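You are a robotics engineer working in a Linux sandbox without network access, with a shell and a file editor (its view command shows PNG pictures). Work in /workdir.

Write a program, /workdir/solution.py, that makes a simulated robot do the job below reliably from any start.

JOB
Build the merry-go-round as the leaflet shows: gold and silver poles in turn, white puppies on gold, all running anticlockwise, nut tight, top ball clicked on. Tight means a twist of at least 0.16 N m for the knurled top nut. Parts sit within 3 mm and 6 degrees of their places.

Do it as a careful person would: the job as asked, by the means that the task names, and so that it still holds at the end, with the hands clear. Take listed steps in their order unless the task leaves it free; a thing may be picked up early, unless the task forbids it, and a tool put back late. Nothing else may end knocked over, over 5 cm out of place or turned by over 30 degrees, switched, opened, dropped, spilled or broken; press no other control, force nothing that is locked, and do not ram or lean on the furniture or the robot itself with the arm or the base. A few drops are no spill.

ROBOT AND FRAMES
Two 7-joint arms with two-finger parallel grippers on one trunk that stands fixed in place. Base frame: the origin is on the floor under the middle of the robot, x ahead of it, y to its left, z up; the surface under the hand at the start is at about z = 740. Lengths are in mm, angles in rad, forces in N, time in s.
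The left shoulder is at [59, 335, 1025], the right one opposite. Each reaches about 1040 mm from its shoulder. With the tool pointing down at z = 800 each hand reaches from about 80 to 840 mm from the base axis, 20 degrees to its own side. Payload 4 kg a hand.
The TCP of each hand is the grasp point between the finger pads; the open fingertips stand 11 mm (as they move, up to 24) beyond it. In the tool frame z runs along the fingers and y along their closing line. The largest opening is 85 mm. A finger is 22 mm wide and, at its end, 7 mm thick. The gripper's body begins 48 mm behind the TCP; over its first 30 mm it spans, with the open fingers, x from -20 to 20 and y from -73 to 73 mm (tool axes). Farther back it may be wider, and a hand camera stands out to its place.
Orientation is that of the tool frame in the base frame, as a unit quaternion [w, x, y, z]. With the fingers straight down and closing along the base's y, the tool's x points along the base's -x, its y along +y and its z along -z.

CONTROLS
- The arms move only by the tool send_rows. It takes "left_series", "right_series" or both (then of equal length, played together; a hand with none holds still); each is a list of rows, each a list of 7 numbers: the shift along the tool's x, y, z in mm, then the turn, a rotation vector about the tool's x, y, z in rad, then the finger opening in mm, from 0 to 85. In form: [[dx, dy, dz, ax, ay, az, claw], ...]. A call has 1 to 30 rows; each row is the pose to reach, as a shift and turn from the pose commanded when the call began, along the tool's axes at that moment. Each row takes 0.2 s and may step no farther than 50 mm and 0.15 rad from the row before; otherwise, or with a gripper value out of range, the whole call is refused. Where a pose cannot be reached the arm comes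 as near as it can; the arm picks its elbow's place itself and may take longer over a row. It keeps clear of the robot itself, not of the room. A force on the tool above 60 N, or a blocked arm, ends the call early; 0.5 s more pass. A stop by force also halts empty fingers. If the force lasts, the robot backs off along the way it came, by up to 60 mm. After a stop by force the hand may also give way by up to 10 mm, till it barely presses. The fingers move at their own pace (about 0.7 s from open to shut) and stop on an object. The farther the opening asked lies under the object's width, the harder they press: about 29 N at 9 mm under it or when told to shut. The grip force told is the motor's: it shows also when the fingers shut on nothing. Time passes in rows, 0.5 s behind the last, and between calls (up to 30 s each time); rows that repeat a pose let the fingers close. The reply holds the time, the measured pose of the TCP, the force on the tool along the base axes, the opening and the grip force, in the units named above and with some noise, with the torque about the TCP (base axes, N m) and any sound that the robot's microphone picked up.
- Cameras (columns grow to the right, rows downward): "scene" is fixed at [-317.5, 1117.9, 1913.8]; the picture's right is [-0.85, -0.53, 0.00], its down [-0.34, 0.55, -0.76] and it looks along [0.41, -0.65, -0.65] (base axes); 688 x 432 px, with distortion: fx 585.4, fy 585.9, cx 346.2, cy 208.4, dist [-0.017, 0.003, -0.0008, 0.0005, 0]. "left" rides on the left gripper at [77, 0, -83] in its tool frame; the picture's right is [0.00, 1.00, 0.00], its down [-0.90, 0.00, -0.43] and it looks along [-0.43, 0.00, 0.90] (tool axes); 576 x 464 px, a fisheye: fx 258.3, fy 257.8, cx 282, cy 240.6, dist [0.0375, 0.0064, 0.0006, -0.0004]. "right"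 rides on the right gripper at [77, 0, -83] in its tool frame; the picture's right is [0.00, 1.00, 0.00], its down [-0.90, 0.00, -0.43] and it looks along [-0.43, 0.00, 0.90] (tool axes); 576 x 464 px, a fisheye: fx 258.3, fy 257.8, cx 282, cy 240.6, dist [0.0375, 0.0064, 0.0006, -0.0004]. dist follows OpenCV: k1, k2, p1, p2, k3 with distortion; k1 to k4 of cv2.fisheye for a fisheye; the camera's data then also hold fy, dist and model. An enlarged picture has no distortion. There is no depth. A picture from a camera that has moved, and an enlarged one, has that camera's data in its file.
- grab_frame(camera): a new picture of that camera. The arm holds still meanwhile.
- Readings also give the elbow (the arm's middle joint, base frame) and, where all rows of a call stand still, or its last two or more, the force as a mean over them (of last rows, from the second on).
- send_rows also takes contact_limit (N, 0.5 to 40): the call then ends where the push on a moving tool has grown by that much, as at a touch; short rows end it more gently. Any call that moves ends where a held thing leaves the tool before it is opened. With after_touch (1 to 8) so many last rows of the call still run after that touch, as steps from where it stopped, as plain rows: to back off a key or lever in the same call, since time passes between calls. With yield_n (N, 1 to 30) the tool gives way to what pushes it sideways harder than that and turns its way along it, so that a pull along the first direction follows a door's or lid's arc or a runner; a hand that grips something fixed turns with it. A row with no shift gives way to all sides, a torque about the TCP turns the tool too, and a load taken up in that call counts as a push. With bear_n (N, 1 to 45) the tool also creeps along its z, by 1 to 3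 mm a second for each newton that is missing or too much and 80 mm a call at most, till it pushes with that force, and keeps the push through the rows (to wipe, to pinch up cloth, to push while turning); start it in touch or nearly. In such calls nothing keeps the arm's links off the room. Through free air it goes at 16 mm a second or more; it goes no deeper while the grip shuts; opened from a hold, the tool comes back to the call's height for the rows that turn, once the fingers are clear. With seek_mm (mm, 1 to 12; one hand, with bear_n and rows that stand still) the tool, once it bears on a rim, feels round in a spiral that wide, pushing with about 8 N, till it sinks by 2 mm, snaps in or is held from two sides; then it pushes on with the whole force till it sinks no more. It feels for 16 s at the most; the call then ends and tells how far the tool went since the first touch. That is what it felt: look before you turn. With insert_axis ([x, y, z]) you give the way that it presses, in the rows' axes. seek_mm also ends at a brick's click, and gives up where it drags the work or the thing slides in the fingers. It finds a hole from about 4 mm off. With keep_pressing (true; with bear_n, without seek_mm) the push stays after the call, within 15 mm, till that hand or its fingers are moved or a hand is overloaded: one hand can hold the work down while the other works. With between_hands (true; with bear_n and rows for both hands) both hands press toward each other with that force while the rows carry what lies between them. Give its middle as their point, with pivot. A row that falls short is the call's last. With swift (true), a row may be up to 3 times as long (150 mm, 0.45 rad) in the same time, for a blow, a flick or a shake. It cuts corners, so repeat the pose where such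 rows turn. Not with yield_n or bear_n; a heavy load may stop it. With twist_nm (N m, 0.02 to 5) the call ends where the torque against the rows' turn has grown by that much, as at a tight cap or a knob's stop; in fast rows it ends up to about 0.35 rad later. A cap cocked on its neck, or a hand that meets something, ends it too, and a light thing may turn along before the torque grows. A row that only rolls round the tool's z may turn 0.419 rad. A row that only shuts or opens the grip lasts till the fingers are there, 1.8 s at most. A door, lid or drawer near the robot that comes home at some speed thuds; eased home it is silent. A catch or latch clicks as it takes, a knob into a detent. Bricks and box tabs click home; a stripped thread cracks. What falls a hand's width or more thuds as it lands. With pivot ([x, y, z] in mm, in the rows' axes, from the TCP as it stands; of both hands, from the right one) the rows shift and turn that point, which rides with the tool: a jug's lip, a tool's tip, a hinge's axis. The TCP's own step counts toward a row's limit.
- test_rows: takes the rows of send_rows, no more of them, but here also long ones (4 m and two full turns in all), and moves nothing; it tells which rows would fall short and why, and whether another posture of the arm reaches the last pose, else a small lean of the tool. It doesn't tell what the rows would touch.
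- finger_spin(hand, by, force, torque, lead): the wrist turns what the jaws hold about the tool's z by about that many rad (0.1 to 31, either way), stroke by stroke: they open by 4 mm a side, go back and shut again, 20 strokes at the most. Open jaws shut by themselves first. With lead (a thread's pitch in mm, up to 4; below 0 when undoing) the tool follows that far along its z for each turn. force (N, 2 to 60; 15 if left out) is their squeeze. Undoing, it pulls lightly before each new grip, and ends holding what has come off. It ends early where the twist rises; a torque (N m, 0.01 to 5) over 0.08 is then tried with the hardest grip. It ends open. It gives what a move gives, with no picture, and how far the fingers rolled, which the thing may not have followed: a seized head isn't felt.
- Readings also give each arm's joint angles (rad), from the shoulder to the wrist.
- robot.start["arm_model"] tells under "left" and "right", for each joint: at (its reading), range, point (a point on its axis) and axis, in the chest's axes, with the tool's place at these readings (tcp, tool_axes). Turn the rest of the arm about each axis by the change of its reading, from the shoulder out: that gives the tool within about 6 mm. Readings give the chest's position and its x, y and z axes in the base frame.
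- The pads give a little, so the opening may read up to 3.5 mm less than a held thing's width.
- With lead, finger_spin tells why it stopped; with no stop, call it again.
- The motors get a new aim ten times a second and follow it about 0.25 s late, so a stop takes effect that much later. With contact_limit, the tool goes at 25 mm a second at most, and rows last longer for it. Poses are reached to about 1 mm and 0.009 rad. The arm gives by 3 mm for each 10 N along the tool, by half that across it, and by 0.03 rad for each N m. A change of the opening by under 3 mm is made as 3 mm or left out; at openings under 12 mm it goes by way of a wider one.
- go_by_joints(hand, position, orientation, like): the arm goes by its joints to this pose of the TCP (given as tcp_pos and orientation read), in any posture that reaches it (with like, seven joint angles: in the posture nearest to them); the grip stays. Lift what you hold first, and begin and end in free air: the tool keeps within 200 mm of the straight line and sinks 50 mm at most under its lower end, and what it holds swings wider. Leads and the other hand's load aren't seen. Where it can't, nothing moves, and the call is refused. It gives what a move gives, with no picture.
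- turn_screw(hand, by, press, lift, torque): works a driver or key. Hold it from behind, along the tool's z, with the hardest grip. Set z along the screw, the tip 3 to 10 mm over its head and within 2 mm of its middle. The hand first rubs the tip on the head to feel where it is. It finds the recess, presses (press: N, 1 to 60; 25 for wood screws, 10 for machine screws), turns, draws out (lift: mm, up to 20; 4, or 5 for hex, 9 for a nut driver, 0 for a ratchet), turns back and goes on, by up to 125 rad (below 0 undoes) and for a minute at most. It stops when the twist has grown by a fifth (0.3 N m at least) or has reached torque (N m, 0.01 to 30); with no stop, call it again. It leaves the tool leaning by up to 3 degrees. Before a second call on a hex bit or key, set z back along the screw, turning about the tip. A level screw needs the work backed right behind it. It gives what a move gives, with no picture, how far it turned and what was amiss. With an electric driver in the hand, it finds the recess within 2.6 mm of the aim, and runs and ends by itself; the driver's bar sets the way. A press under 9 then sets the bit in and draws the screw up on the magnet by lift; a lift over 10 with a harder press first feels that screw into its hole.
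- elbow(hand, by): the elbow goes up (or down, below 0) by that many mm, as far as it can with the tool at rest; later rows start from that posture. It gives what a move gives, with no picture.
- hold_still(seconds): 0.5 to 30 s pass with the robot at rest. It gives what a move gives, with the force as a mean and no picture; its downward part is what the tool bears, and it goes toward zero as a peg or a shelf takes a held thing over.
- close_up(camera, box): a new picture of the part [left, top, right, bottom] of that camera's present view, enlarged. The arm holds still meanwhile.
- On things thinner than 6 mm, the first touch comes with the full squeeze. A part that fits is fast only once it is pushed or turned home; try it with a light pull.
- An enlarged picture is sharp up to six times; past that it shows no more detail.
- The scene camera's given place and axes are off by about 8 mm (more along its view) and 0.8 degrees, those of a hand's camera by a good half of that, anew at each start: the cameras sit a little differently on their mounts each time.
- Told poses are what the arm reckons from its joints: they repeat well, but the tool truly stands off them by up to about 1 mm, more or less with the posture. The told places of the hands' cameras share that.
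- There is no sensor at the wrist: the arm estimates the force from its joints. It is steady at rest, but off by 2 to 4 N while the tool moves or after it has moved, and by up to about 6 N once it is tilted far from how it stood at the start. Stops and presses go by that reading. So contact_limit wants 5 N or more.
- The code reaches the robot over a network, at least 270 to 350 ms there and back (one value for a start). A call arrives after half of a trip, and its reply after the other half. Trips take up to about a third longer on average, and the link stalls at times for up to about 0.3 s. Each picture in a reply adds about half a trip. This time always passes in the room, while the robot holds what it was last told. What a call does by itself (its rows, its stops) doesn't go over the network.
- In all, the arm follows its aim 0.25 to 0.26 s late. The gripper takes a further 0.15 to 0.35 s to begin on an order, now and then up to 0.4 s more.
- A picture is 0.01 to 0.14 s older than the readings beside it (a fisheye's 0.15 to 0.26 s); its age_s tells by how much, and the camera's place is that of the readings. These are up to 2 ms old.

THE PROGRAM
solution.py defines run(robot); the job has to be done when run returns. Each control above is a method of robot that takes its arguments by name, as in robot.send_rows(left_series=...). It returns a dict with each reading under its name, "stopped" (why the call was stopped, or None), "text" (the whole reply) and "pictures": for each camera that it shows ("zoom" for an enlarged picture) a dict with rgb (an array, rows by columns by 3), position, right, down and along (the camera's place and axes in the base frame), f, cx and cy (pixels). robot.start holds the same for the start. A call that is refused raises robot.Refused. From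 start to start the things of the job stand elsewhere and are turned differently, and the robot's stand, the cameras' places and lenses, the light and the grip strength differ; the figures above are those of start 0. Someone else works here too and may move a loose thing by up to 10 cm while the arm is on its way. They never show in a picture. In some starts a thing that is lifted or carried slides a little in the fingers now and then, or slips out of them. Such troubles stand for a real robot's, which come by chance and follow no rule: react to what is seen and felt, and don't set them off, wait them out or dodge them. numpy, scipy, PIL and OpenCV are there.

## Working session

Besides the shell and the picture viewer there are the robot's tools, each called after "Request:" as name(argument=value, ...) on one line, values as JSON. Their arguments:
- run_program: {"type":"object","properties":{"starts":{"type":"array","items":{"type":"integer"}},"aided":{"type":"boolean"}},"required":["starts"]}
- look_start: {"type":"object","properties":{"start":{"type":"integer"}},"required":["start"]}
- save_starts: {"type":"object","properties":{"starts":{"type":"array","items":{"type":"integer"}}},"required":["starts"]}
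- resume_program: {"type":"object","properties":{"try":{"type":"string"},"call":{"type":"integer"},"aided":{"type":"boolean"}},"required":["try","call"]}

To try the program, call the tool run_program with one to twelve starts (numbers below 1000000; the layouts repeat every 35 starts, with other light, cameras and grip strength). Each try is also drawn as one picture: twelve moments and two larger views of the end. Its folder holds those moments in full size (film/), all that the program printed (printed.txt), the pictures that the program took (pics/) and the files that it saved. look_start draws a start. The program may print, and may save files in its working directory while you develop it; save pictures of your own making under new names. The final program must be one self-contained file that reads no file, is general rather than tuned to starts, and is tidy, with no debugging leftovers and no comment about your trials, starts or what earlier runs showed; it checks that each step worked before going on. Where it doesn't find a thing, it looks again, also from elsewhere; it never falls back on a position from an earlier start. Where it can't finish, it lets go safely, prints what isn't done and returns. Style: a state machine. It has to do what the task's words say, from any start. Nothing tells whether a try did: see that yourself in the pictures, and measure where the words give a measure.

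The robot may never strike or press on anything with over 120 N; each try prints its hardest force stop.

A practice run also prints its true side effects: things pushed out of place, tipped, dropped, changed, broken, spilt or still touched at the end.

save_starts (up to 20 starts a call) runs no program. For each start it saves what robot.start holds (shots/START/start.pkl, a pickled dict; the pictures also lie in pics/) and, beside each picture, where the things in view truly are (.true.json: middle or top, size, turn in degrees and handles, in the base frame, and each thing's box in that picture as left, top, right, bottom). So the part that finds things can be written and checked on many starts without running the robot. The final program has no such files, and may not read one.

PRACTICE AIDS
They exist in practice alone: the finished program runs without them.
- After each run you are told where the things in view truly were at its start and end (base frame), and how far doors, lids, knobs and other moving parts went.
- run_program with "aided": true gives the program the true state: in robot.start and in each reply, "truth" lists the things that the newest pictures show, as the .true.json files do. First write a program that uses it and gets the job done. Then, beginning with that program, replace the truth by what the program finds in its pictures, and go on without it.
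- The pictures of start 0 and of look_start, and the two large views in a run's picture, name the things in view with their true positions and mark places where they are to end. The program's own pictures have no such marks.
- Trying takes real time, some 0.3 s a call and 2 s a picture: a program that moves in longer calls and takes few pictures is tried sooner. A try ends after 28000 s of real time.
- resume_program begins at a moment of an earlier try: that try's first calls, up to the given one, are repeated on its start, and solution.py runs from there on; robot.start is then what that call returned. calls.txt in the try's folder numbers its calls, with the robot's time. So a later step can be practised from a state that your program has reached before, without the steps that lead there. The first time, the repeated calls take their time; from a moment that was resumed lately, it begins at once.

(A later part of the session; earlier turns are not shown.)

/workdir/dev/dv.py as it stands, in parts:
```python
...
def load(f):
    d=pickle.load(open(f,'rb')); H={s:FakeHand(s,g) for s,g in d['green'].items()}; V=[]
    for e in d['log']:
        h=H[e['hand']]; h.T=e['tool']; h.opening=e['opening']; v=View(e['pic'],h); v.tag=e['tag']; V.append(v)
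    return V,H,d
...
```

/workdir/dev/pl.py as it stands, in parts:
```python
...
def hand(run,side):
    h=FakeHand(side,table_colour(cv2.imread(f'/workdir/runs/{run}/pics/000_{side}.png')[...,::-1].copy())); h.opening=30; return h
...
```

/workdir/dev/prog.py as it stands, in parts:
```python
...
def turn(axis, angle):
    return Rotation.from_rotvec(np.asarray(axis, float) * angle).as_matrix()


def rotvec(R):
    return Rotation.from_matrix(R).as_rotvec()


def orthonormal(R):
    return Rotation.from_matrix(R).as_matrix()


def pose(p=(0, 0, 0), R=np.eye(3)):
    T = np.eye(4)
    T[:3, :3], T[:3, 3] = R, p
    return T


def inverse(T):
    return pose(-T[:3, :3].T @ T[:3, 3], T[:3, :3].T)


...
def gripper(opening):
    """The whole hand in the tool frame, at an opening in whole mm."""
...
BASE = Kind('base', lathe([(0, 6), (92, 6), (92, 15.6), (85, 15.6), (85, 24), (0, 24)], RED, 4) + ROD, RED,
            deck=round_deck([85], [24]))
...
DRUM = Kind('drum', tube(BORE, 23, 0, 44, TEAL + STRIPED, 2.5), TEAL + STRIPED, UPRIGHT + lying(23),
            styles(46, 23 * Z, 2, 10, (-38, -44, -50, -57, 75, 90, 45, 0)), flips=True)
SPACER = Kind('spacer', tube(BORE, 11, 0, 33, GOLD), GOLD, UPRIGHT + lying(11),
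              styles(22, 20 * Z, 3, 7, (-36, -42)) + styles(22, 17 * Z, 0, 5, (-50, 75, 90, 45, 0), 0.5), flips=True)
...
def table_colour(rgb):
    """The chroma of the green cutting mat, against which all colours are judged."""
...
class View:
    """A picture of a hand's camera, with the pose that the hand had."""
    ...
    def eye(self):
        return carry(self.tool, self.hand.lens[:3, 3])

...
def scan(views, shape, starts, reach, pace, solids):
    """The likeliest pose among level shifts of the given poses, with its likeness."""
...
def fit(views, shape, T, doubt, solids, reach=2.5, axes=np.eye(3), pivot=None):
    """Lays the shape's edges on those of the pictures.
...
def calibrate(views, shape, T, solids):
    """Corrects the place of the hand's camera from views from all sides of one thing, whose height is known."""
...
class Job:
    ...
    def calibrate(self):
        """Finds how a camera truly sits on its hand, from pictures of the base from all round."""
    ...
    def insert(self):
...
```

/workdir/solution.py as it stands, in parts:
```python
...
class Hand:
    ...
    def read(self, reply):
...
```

View /workdir/dev/m1.png

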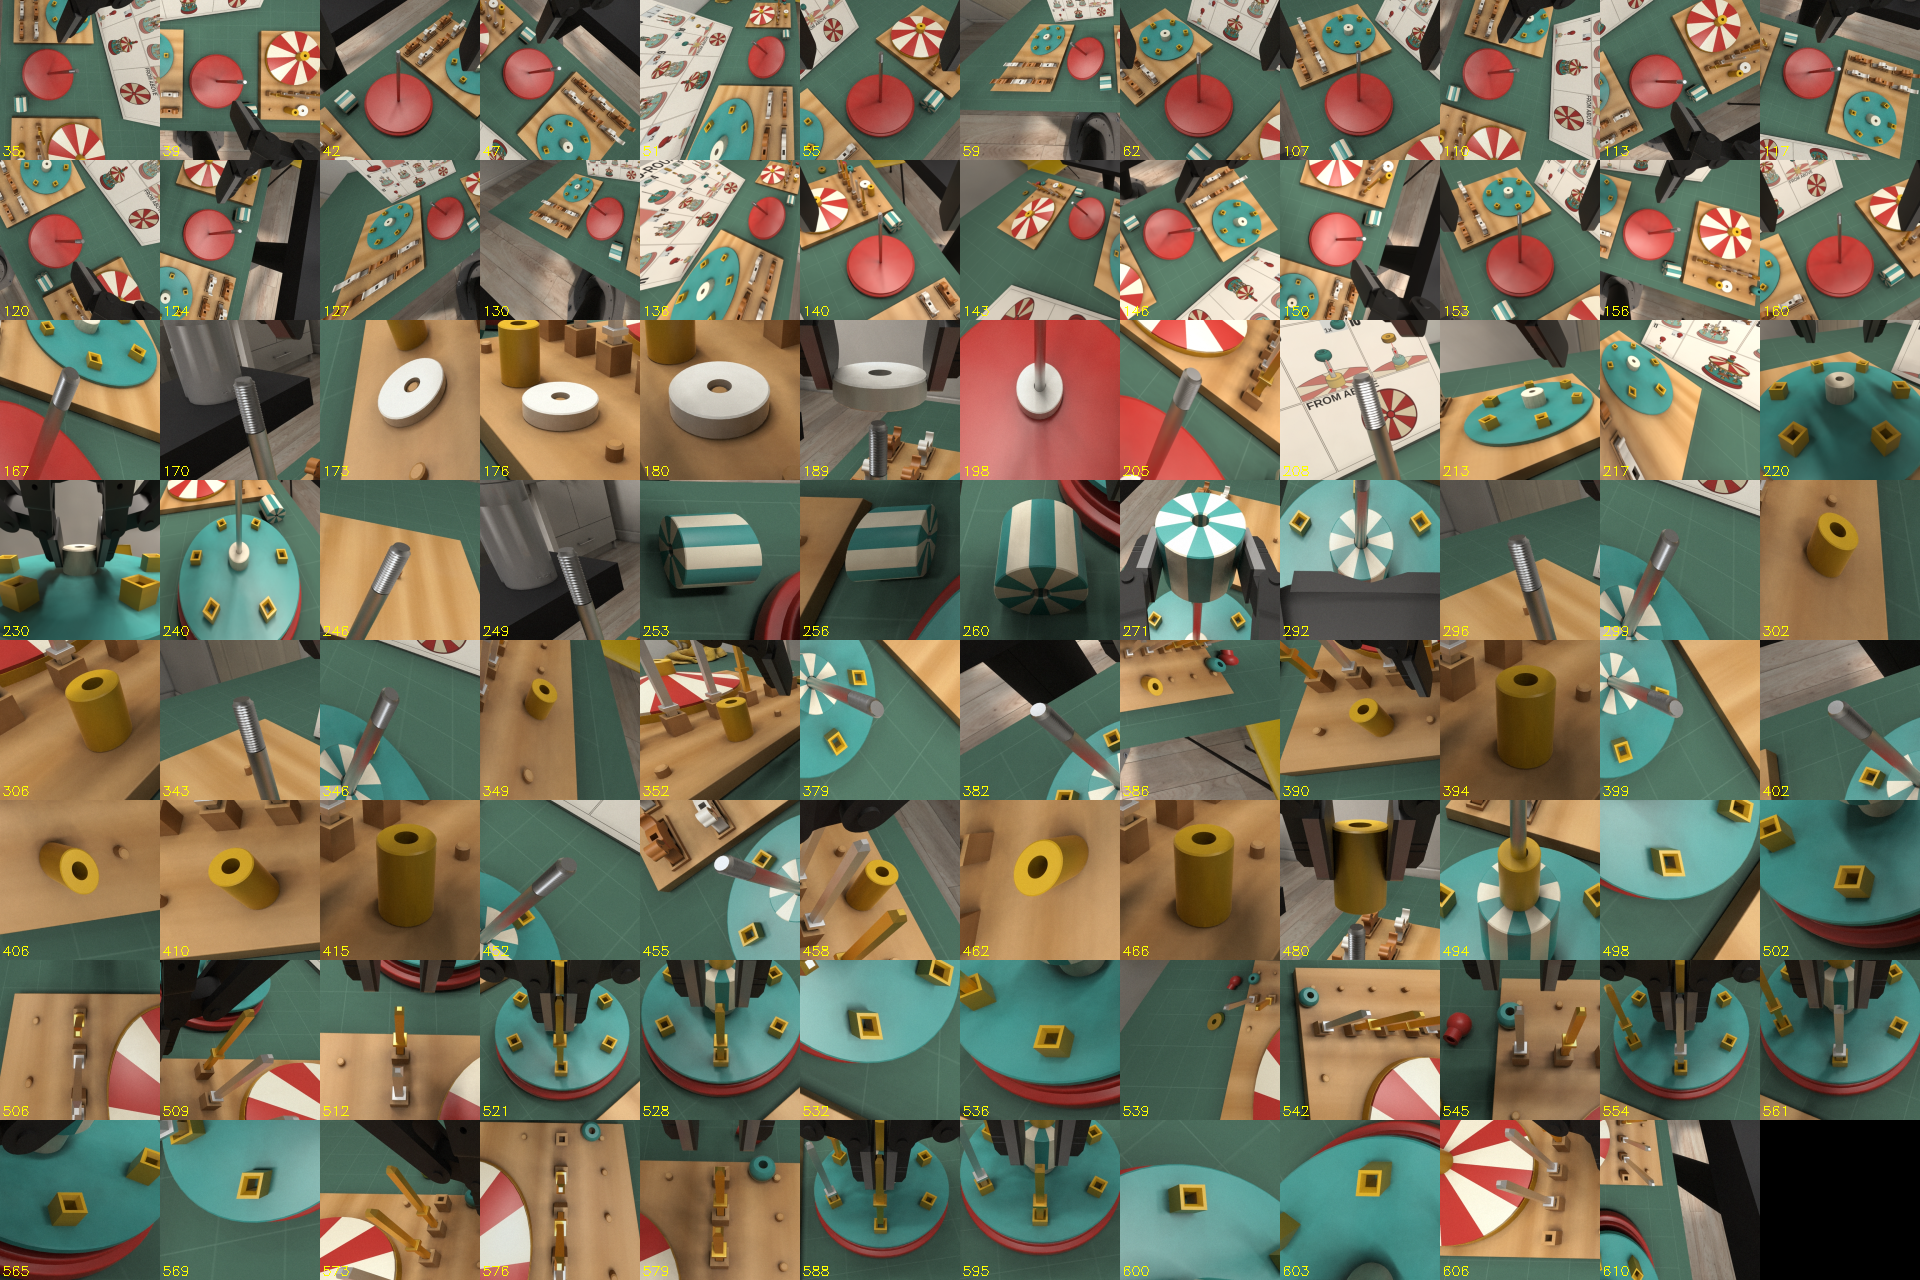

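```bash
cd /workdir; sed -n 1,204p dev/src/30_vision.py; cat runs/051_start136/pics/306_zoom.json; ls runs/051_start136/pics | head -5; grep -n "^LENS" dev/src/*.py
```

```text
# ---------------------------------------------------------------- seeing

def chroma(rgb):
    """Redness, blueness and brightness, as logarithms."""
    red, green, blue = np.moveaxis(np.log(rgb.astype(np.float32) + 6), -1, 0)
    return np.stack([red - green, blue - green, green], -1)


def table_colour(rgb):
    """The chroma of the green cutting mat, against which all colours are judged."""
    values = chroma(cv2.blur(rgb, (3, 3))).reshape(-1, 3)
    middle = np.array([-0.32, -0.15])
    for reach in (0.18, 0.1, 0.06):
        middle = np.median(values[np.linalg.norm(values[:, :2] - middle[:2], axis=1) < reach], axis=0)
    return middle


def ramp(values, nothing, full):
    return np.clip((values - nothing) / (full - nothing), 0, 1)


def pixels(picture, local):
    """Where points of the camera's frame lie in its picture."""
    side, depth = local[..., :2], local[..., 2:]
    if picture.get('model') == 'fisheye':
        radius = np.maximum(np.linalg.norm(side, axis=-1, keepdims=True), 1e-6)
        angle = np.arctan2(radius, depth)
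        side = side / radius * angle * np.polyval([*picture['dist'][::-1], 1], angle ** 2)
    else:
        side = side / np.maximum(depth, 1e-3)
    return side * [picture['f'], picture.get('fy', picture['f'])] + [picture['cx'], picture['cy']]


def in_frame(picture, local, border=3):
    spot = pixels(picture, local)
    inside = (spot > border) & (spot < np.array(picture['rgb'].shape[1::-1]) - border)
    return inside.all(-1) & (unit(local)[..., 2] > 0.5)


class View:
    """A picture of a hand's camera, with the pose that the hand had."""

    def __init__(self, picture, hand):
        self.picture, self.hand = picture, hand
        axes = orthonormal(np.column_stack([picture['right'], picture['down'], picture['along']]))
        self.tool = pose(hand.T[:3, 3], axes @ LENS[:3, :3].T)
        self.screens = hand.bodies(self.tool)
        self.blurs = {}

    @property
    def eye(self):
        return carry(self.tool, self.hand.lens[:3, 3])

    def local(self, points):
        return carry(inverse(self.tool @ self.hand.lens), points)

    def grain(self, point):
        """The size of a pixel at this point, in mm."""
        return np.linalg.norm(point - self.eye) / self.picture['f']

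    def frames(self, points):
        return in_frame(self.picture, self.local(points))

    def sees(self, points, solids):
        seen = self.frames(points)
        for shape, T in self.screens + solids:
            if seen.any():
                back = inverse(T)
                seen[seen] = ~shape.hides(carry(back, points[seen]), carry(back, self.eye))
        return seen

    def sample(self, image, points):
        spot = pixels(self.picture, self.local(points)).astype(np.float32)
        return cv2.remap(image, spot[..., 0], spot[..., 1], cv2.INTER_LINEAR, borderMode=cv2.BORDER_REPLICATE)

    def tones(self, blur):
        """The blurred picture on a scale where equal steps stand out equally."""
        blur = round(2 * blur) / 2
        if blur not in self.blurs:
            scale = 120 / np.exp(self.hand.green[2])
            self.blurs[blur] = cv2.GaussianBlur(np.sqrt(self.picture['rgb'].astype(np.float32) * np.float32(scale) + 8), (0, 0), blur)
        return self.blurs[blur]

    def noise(self):
        """The slope that the tones have where there is no edge."""
        tones = self.tones(1)
        return np.median(np.linalg.norm(tones[2::4, ::4] - tones[:-2:4, ::4], axis=2)) / 2

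    def colours(self):
        """For each colour, how well each pixel matches it."""
        rgb = cv2.GaussianBlur(self.picture['rgb'], (0, 0), 0.6 if self.picture['f'] < 400 else 1.2)
        red, blue, light = np.moveaxis((chroma(rgb) - self.hand.green).astype(np.float32), -1, 0)
        maps = {RED: ramp(red, 0.75, 0.95) * ramp(blue + 0.2 * red, -0.12, 0.05),
                TEAL: ramp(blue - 0.35 * red, 0.06, 0.13) * ramp(red, 0.22, 0.1) * ramp(light, -0.9, -0.6),
                GOLD: np.maximum(ramp(blue + 0.75 * red, -0.05, -0.2) * ramp(blue, -0.25, -0.4),
                                 ramp(blue + 1.5 * red, 0.5, 0.38) * ramp(blue, -0.02, -0.1) * ramp(light, 0.3, 0.45)),
                WHITE: ramp(red, 0.15, 0.24) * ramp(red, 0.58, 0.47) * ramp(blue, -0.12, -0.02) * ramp(light, 0.1, 0.35),
                BROWN: ramp(red - 0.5 * blue, 0.76, 0.9) * ramp(blue + 0.2 * red, 0.0, -0.1),
                WOOD: ramp(red, 0.36, 0.46) * ramp(red, 0.95, 0.8) * ramp(blue, -0.02, -0.1) * ramp(blue, -0.6, -0.45),
                GREEN: ramp(np.hypot(red, 1.5 * blue), 0.24, 0.14)}
        return maps | {colour + STRIPED: np.maximum(maps[colour], maps[WHITE]) for colour in (RED, TEAL)}

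    def unexplained(self, colour, solids):
        """Where the picture shows this colour and none of the known things accounts for it."""
        known = np.zeros(self.picture['rgb'].shape[:2], np.uint8)
        for shape, T in solids:
            own = shape.colours % STRIPED == colour % STRIPED
            if colour == WHITE or colour >= STRIPED:
                own |= (shape.colours == WHITE) | (shape.colours >= STRIPED) | (shape is SILVER_POLE.shape)
            points = carry(T, shape.skin[own, 0])
            points = points[in_frame(self.picture, self.local(points), -20)]
            reach = int(np.clip(shape.radius / 30, 2, 8) / self.grain(T[:3, 3]) + 1.5)
            for spot in pixels(self.picture, self.local(points)).round().astype(int).tolist():
                cv2.circle(known, spot, reach, 1, -1)
        return self.colours[colour] * (1 - known)

    def contour(self, shape, T, solids, most):
        """The edge points of a shape that this view shows, in the shape's frame."""
        points, across, outer = shape.contour(carry(inverse(T), self.eye), most, lambda points: self.frames(carry(T, points)))
        seen = self.sees(carry(T, points), solids)
        return points[seen], across[seen], outer[seen]

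    def edges(self, points, across, reach):
        """How far along `across` the nearest clear edge lies from each point, and how clear it is."""
        grain = self.grain(points.mean(0))
        reach = max(reach, 1.5 * grain)
        steps = np.linspace(-1.5 * reach, 1.5 * reach, 2 * int(min(3 * reach / grain, 40)) + 3)
        blur = max(1.0, (steps[1] - steps[0]) / grain)
        tones = self.sample(self.tones(blur), points[:, None] + steps[:, None] * across[:, None])
        slope = np.linalg.norm(np.gradient(tones, axis=1), axis=2) * blur * grain / (steps[1] - steps[0])
        left, middle, right = slope[:, :-2], slope[:, 1:-1], slope[:, 2:]
        merit = np.where((middle >= left) & (middle > right), np.sqrt(middle) * np.exp(-0.5 * (steps[1:-1] / reach) ** 2), 0)
        best = np.arange(len(points)), merit.argmax(1)
        nudge = (left[best] - right[best]) / (2 * (left[best] - 2 * middle[best] + right[best]) - 1e-9)
        return (steps[1:-1][best[1]] + np.clip(nudge, -1, 1) * (steps[1] - steps[0]),
                ramp(middle[best] - 3 * self.noise, 0, 0.22) * (merit[best] > 0))


def likeness(view, shape, T, shifts, solids, pace):
    """How much the view looks like the shape at each of these shifts from T, and how much of it is in view."""
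    eye = carry(inverse(T), view.eye)
    inside, colours, share = shape.face(eye, 90, lambda points: view.frames(carry(T, points)))
    seen = view.sees(carry(T, inside), solids)
    share *= seen.sum() / max(len(seen), 1)
    rim, across, outer = view.contour(shape, T, solids, 90) if share > 0.1 else ([], [], [])
    if len(rim) < 12:
        return np.zeros(len(shifts)), 0.0
    inside, colours = carry(T, inside[seen])[None] + shifts[:, None], colours[seen]
    rim, across = carry(T, rim)[None] + shifts[:, None], across @ T[:3, :3].T
    grain = view.grain(T[:3, 3])
    blur = max(1.0, 0.5 * pace / grain)

    def step(way):
        ahead, behind = (view.sample(view.tones(blur), rim + sign * blur * grain * way) for sign in (1, -1))
        return ramp(np.linalg.norm(ahead - behind, axis=-1), 0.1, 1.2)

    def match(colour):
        def mean(colour_map):
            return view.sample(view.colours[colour_map], inside[:, colours == colour]).mean(1)
        if colour < STRIPED:
            return mean(colour)
        return ramp(mean(colour), 0, 0.7) * ramp(mean(colour - STRIPED), -0.03, 0.1) * ramp(mean(WHITE), -0.02, 0.2)

    sharp = (step(across) - 0.7 * step(np.cross(across, unit(view.eye - T[:3, 3])))).mean(1)
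    tints = [(match(colour), np.sqrt(count)) for colour, count in Counter(colours).items() if colour != PLAIN and count > 2]
    if not tints:
        return 2 * sharp * (1 - view.sample(view.colours[GOLD], inside).mean(1)), share
    tint = np.exp(np.average([np.log(share + 0.03) for share, _ in tints], 0, [weight for _, weight in tints]))
    main = Counter(colours[colours != PLAIN]).most_common(1)[0][0]
    spill = 0.0
    if outer.any():
        spill = view.sample(view.colours[main], rim[:, outer] + (2.5 * grain + 0.6 * pace) * across[outer]).mean(1)
    return tint * (1 - 0.8 * spill) ** 2 * (0.5 + np.maximum(sharp, 0)), share


def scan(views, shape, starts, reach, pace, solids):
    """The likeliest pose among level shifts of the given poses, with its likeness."""
    steps = np.arange(-round(reach / pace), round(reach / pace) + 1) * pace
    shifts = np.array([(x, y, 0.0) for x in steps for y in steps])
    best = (-1.0, starts[0])
    for T in starts:
        scores, shares = zip(*[likeness(view, shape, T, shifts, solids, pace) for view in views])
        total = np.array(shares) @ np.array(scores) / max(sum(shares), 0.6)
        if total.max() > best[0]:
            best = (float(total.max()), shifted(T, shifts[total.argmax()]))
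    return best


def robust_step(rows, gaps, weights, scale, stiffness, pull):
    """The step that closes the gaps best, heeding outliers ever less, against springs to the start."""
    step = np.zeros(rows.shape[1])
    for k in range(8):
        heed = weights / (1 + ((gaps - rows @ step) / (0.15 + 0.3 * scale * 0.7 ** k)) ** 2)
        step = np.linalg.solve(rows.T @ (rows * heed[:, None]) + np.diag(stiffness), rows.T @ (heed * gaps) - stiffness * pull)
    return step


def narrowing(reach, least):
    return [*np.geomspace(max(reach, least), least, 2 + int(3 * np.log(max(reach / least, 1)))), least]


Fit = namedtuple('Fit', 'T quality')
{"position": [309.5, -160.2, 872.5], "right": [0.8639, 0.5036, 0.0046], "down": [0.2372, -0.415, 0.8783], "along": [0.4442, -0.7577, -0.478], "f": 1003.6, "cx": -312.0, "cy": 627.7, "age_s": 0.212}000_left.json
000_left.png
000_right.json
000_right.png
000_scene.json
dev/src/15_arm.py:3:LENS = pose([76.8, 0, -82.7], turn(Y, -np.radians(25.5)) @ turn(Z, np.pi / 2))
```

```bash
cd /workdir/dev; cat > t_136.py <<'E'
import sys,json,types,glob; sys.path.insert(0,'/workdir/dev')
import numpy as np,cv2,prog as P
run='../runs/051_start136/pics/'
rgb=lambda f:cv2.imread(run+f)[...,::-1].copy()
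def mk(side): return types.SimpleNamespace(lens=P.LENS,green=P.table_colour(rgb(f'000_{side}.png')),bodies=lambda T:[(P.gripper(85),T)],T=np.eye(4))
def view(n,hand):
    j=json.load(open(run+f'{n:03d}_zoom.json')); j['rgb']=rgb(f'{n:03d}_zoom.png')
    hand.T=P.pose(j['position'],P.orthonormal(np.column_stack([j['right'],j['down'],j['along']])))@P.inverse(P.LENS)
    return P.View(j,hand)
def show(tag,h): e=P.inverse(P.LENS)@h.lens; print(tag,e[:3,3].round(2),np.degrees(P.rotvec(e[:3,:3])).round(2))
H={}
drum=[(P.DRUM.shape,P.pose([394,-73,763],P.turn(P.Y,np.pi/2)))]
for tag,side,ns in(('first','right',[35,39,42,47,51,55,59,62]),('second','right',[107,110,113,117,120,124,127,130]),('left','left',[136,140,143,146,150,153,156,160])):
    h=H[tag]=mk(side); vs=[view(n,h) for n in ns]
    T,q=P.calibrate(vs,P.BASE.shape,P.pose([511,28,740]),drum); show(f'{tag} q={q:.2f} base={T[:3,3].round(1)}',h)
    print('   per view',[round(P.fit([v],P.BASE.shape,T,[.01]*3+[1e-4]*3,drum,0.5).quality,2) for v in vs],'green',h.green.round(2))
for tag in('first','second'):
    h=H[tag]
    for ns in([302,306],[349,352],[386,390],[394],[406,410],[415],[458,462],[466]):
        vs=[view(n,h) for n in ns]
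        T0=P.scan(vs,P.SPACER.shape,[P.pose([419,-208,758])],14,1,[])[1]
        T,q=P.fit(vs,P.SPACER.shape,T0,[3,3,3,.001,.001,.1],[],3)
        print(tag,ns,T[:3,3].round(1),round(q,2),[round(P.fit([v],P.SPACER.shape,T,[.01]*3+[1e-4]*3,[],0.5).quality,2) for v in vs],'noise',[round(float(v.noise),3) for v in vs])
E
python3 t_136.py
```

```text
first q=0.72 base=[511.2  28.8 740. ] [-1.17  0.21 -2.38] [-0.01 -0.06 -0.51]
   per view [0.89, 0.61, 0.63, 0.99, 0.93, 0.84, 0.89, 0.88] green [-0.33 -0.16  4.78]
second q=0.77 base=[511.   28.2 740. ] [-2.48  0.94 -1.6 ] [ 0.16  0.19 -0.72]
   per view [0.76, 0.86, 0.99, 0.99, 0.88, 0.58, 0.9, 0.9] green [-0.33 -0.16  4.78]
left q=0.84 base=[510.5  26.8 740. ] [-1.02  0.05 -3.53] [-0.37  0.18  0.46]
   per view [0.87, 0.81, 0.89, 0.93, 0.99, 0.79, 0.93, 0.81] green [-0.31 -0.17  4.83]
first [302, 306] [ 416.9 -208.6  757.1] 0.6 [0.61, 1.0] noise [0.047, 0.056]
first [349, 352] [ 417.  -208.9  757.4] 0.55 [0.54, 1.0] noise [0.05, 0.071]
first [386, 390] [ 418.9 -206.9  756.7] 0.6 [0.58, 1.0] noise [0.064, 0.061]
first [394] [ 417.2 -208.5  756.2] 0.99 [0.99] noise [0.059]
first [406, 410] [ 418.3 -206.9  757.3] 0.73 [0.71, 0.98] noise [0.046, 0.052]
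first [415] [ 417.4 -208.9  756.3] 0.99 [0.99] noise [0.057]
first [458, 462] [ 418.8 -208.2  757.3] 0.6 [0.59, 1.0] noise [0.057, 0.043]
first [466] [ 417.5 -208.6  756.2] 0.99 [0.99] noise [0.055]
second [302, 306] [ 416.7 -209.5  756.6] 0.65 [0.65, 1.0] noise [0.047, 0.056]
second [349, 352] [ 416.8 -209.6  757. ] 0.59 [0.63, 1.0] noise [0.05, 0.071]
second [386, 390] [ 418.4 -208.   757. ] 0.97 [0.97, 0.96] noise [0.064, 0.061]
second [394] [ 416.9 -209.3  756.3] 0.99 [0.98] noise [0.059]
second [406, 410] [ 418.4 -207.4  756.7] 1.0 [1.0, 0.99] noise [0.046, 0.052]
second [415] [ 417.2 -209.9  756.3] 0.99 [0.99] noise [0.057]
second [458, 462] [ 418.  -208.1  756.4] 0.73 [0.75, 1.0] noise [0.057, 0.043]
second [466] [ 417.3 -209.6  756.1] 1.0 [1.0] noise [0.055]
```

```bash
cd /workdir; cmp solution.py runs/051_start139/solution.py && cmp solution.py runs/050_start128/solution.py && echo "same file as in the last 12 tries"; python3 -c "import ast,sys; ast.parse(open('solution.py').read()); print('parses')"; grep -nE "open\(|pickle|imread|imwrite|truth|sys\.path|TODO|debug|start [0-9]" solution.py; grep -n "^import\|^from\|print(" solution.py; wc -l solution.py
```

```text
same file as in the last 12 tries
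parses
681:        truth = self.carrier, self.offset
684:        self.carrier, self.offset = truth
7:import contextlib
8:import functools
9:import itertools
10:from collections import Counter, namedtuple
12:import cv2
13:import numpy as np
14:from scipy.spatial import KDTree
15:from scipy.spatial.transform import Rotation
1798:            print(f'{state.__name__}: {trouble}')
2192:            print(f'insert: the {part.kind.name} does not lie in the fingers as it was taken')
2332:            print(f'a {puppy.kind.name} could not be looked at again: {trouble}')
2343:            print('Not done: a puppy still stands askew')
2465:        print('Not done:', ', '.join(f'{step.part.kind.name} ({step.state.__name__})' for step in self.steps if step.carrier))
2476 solution.py
```

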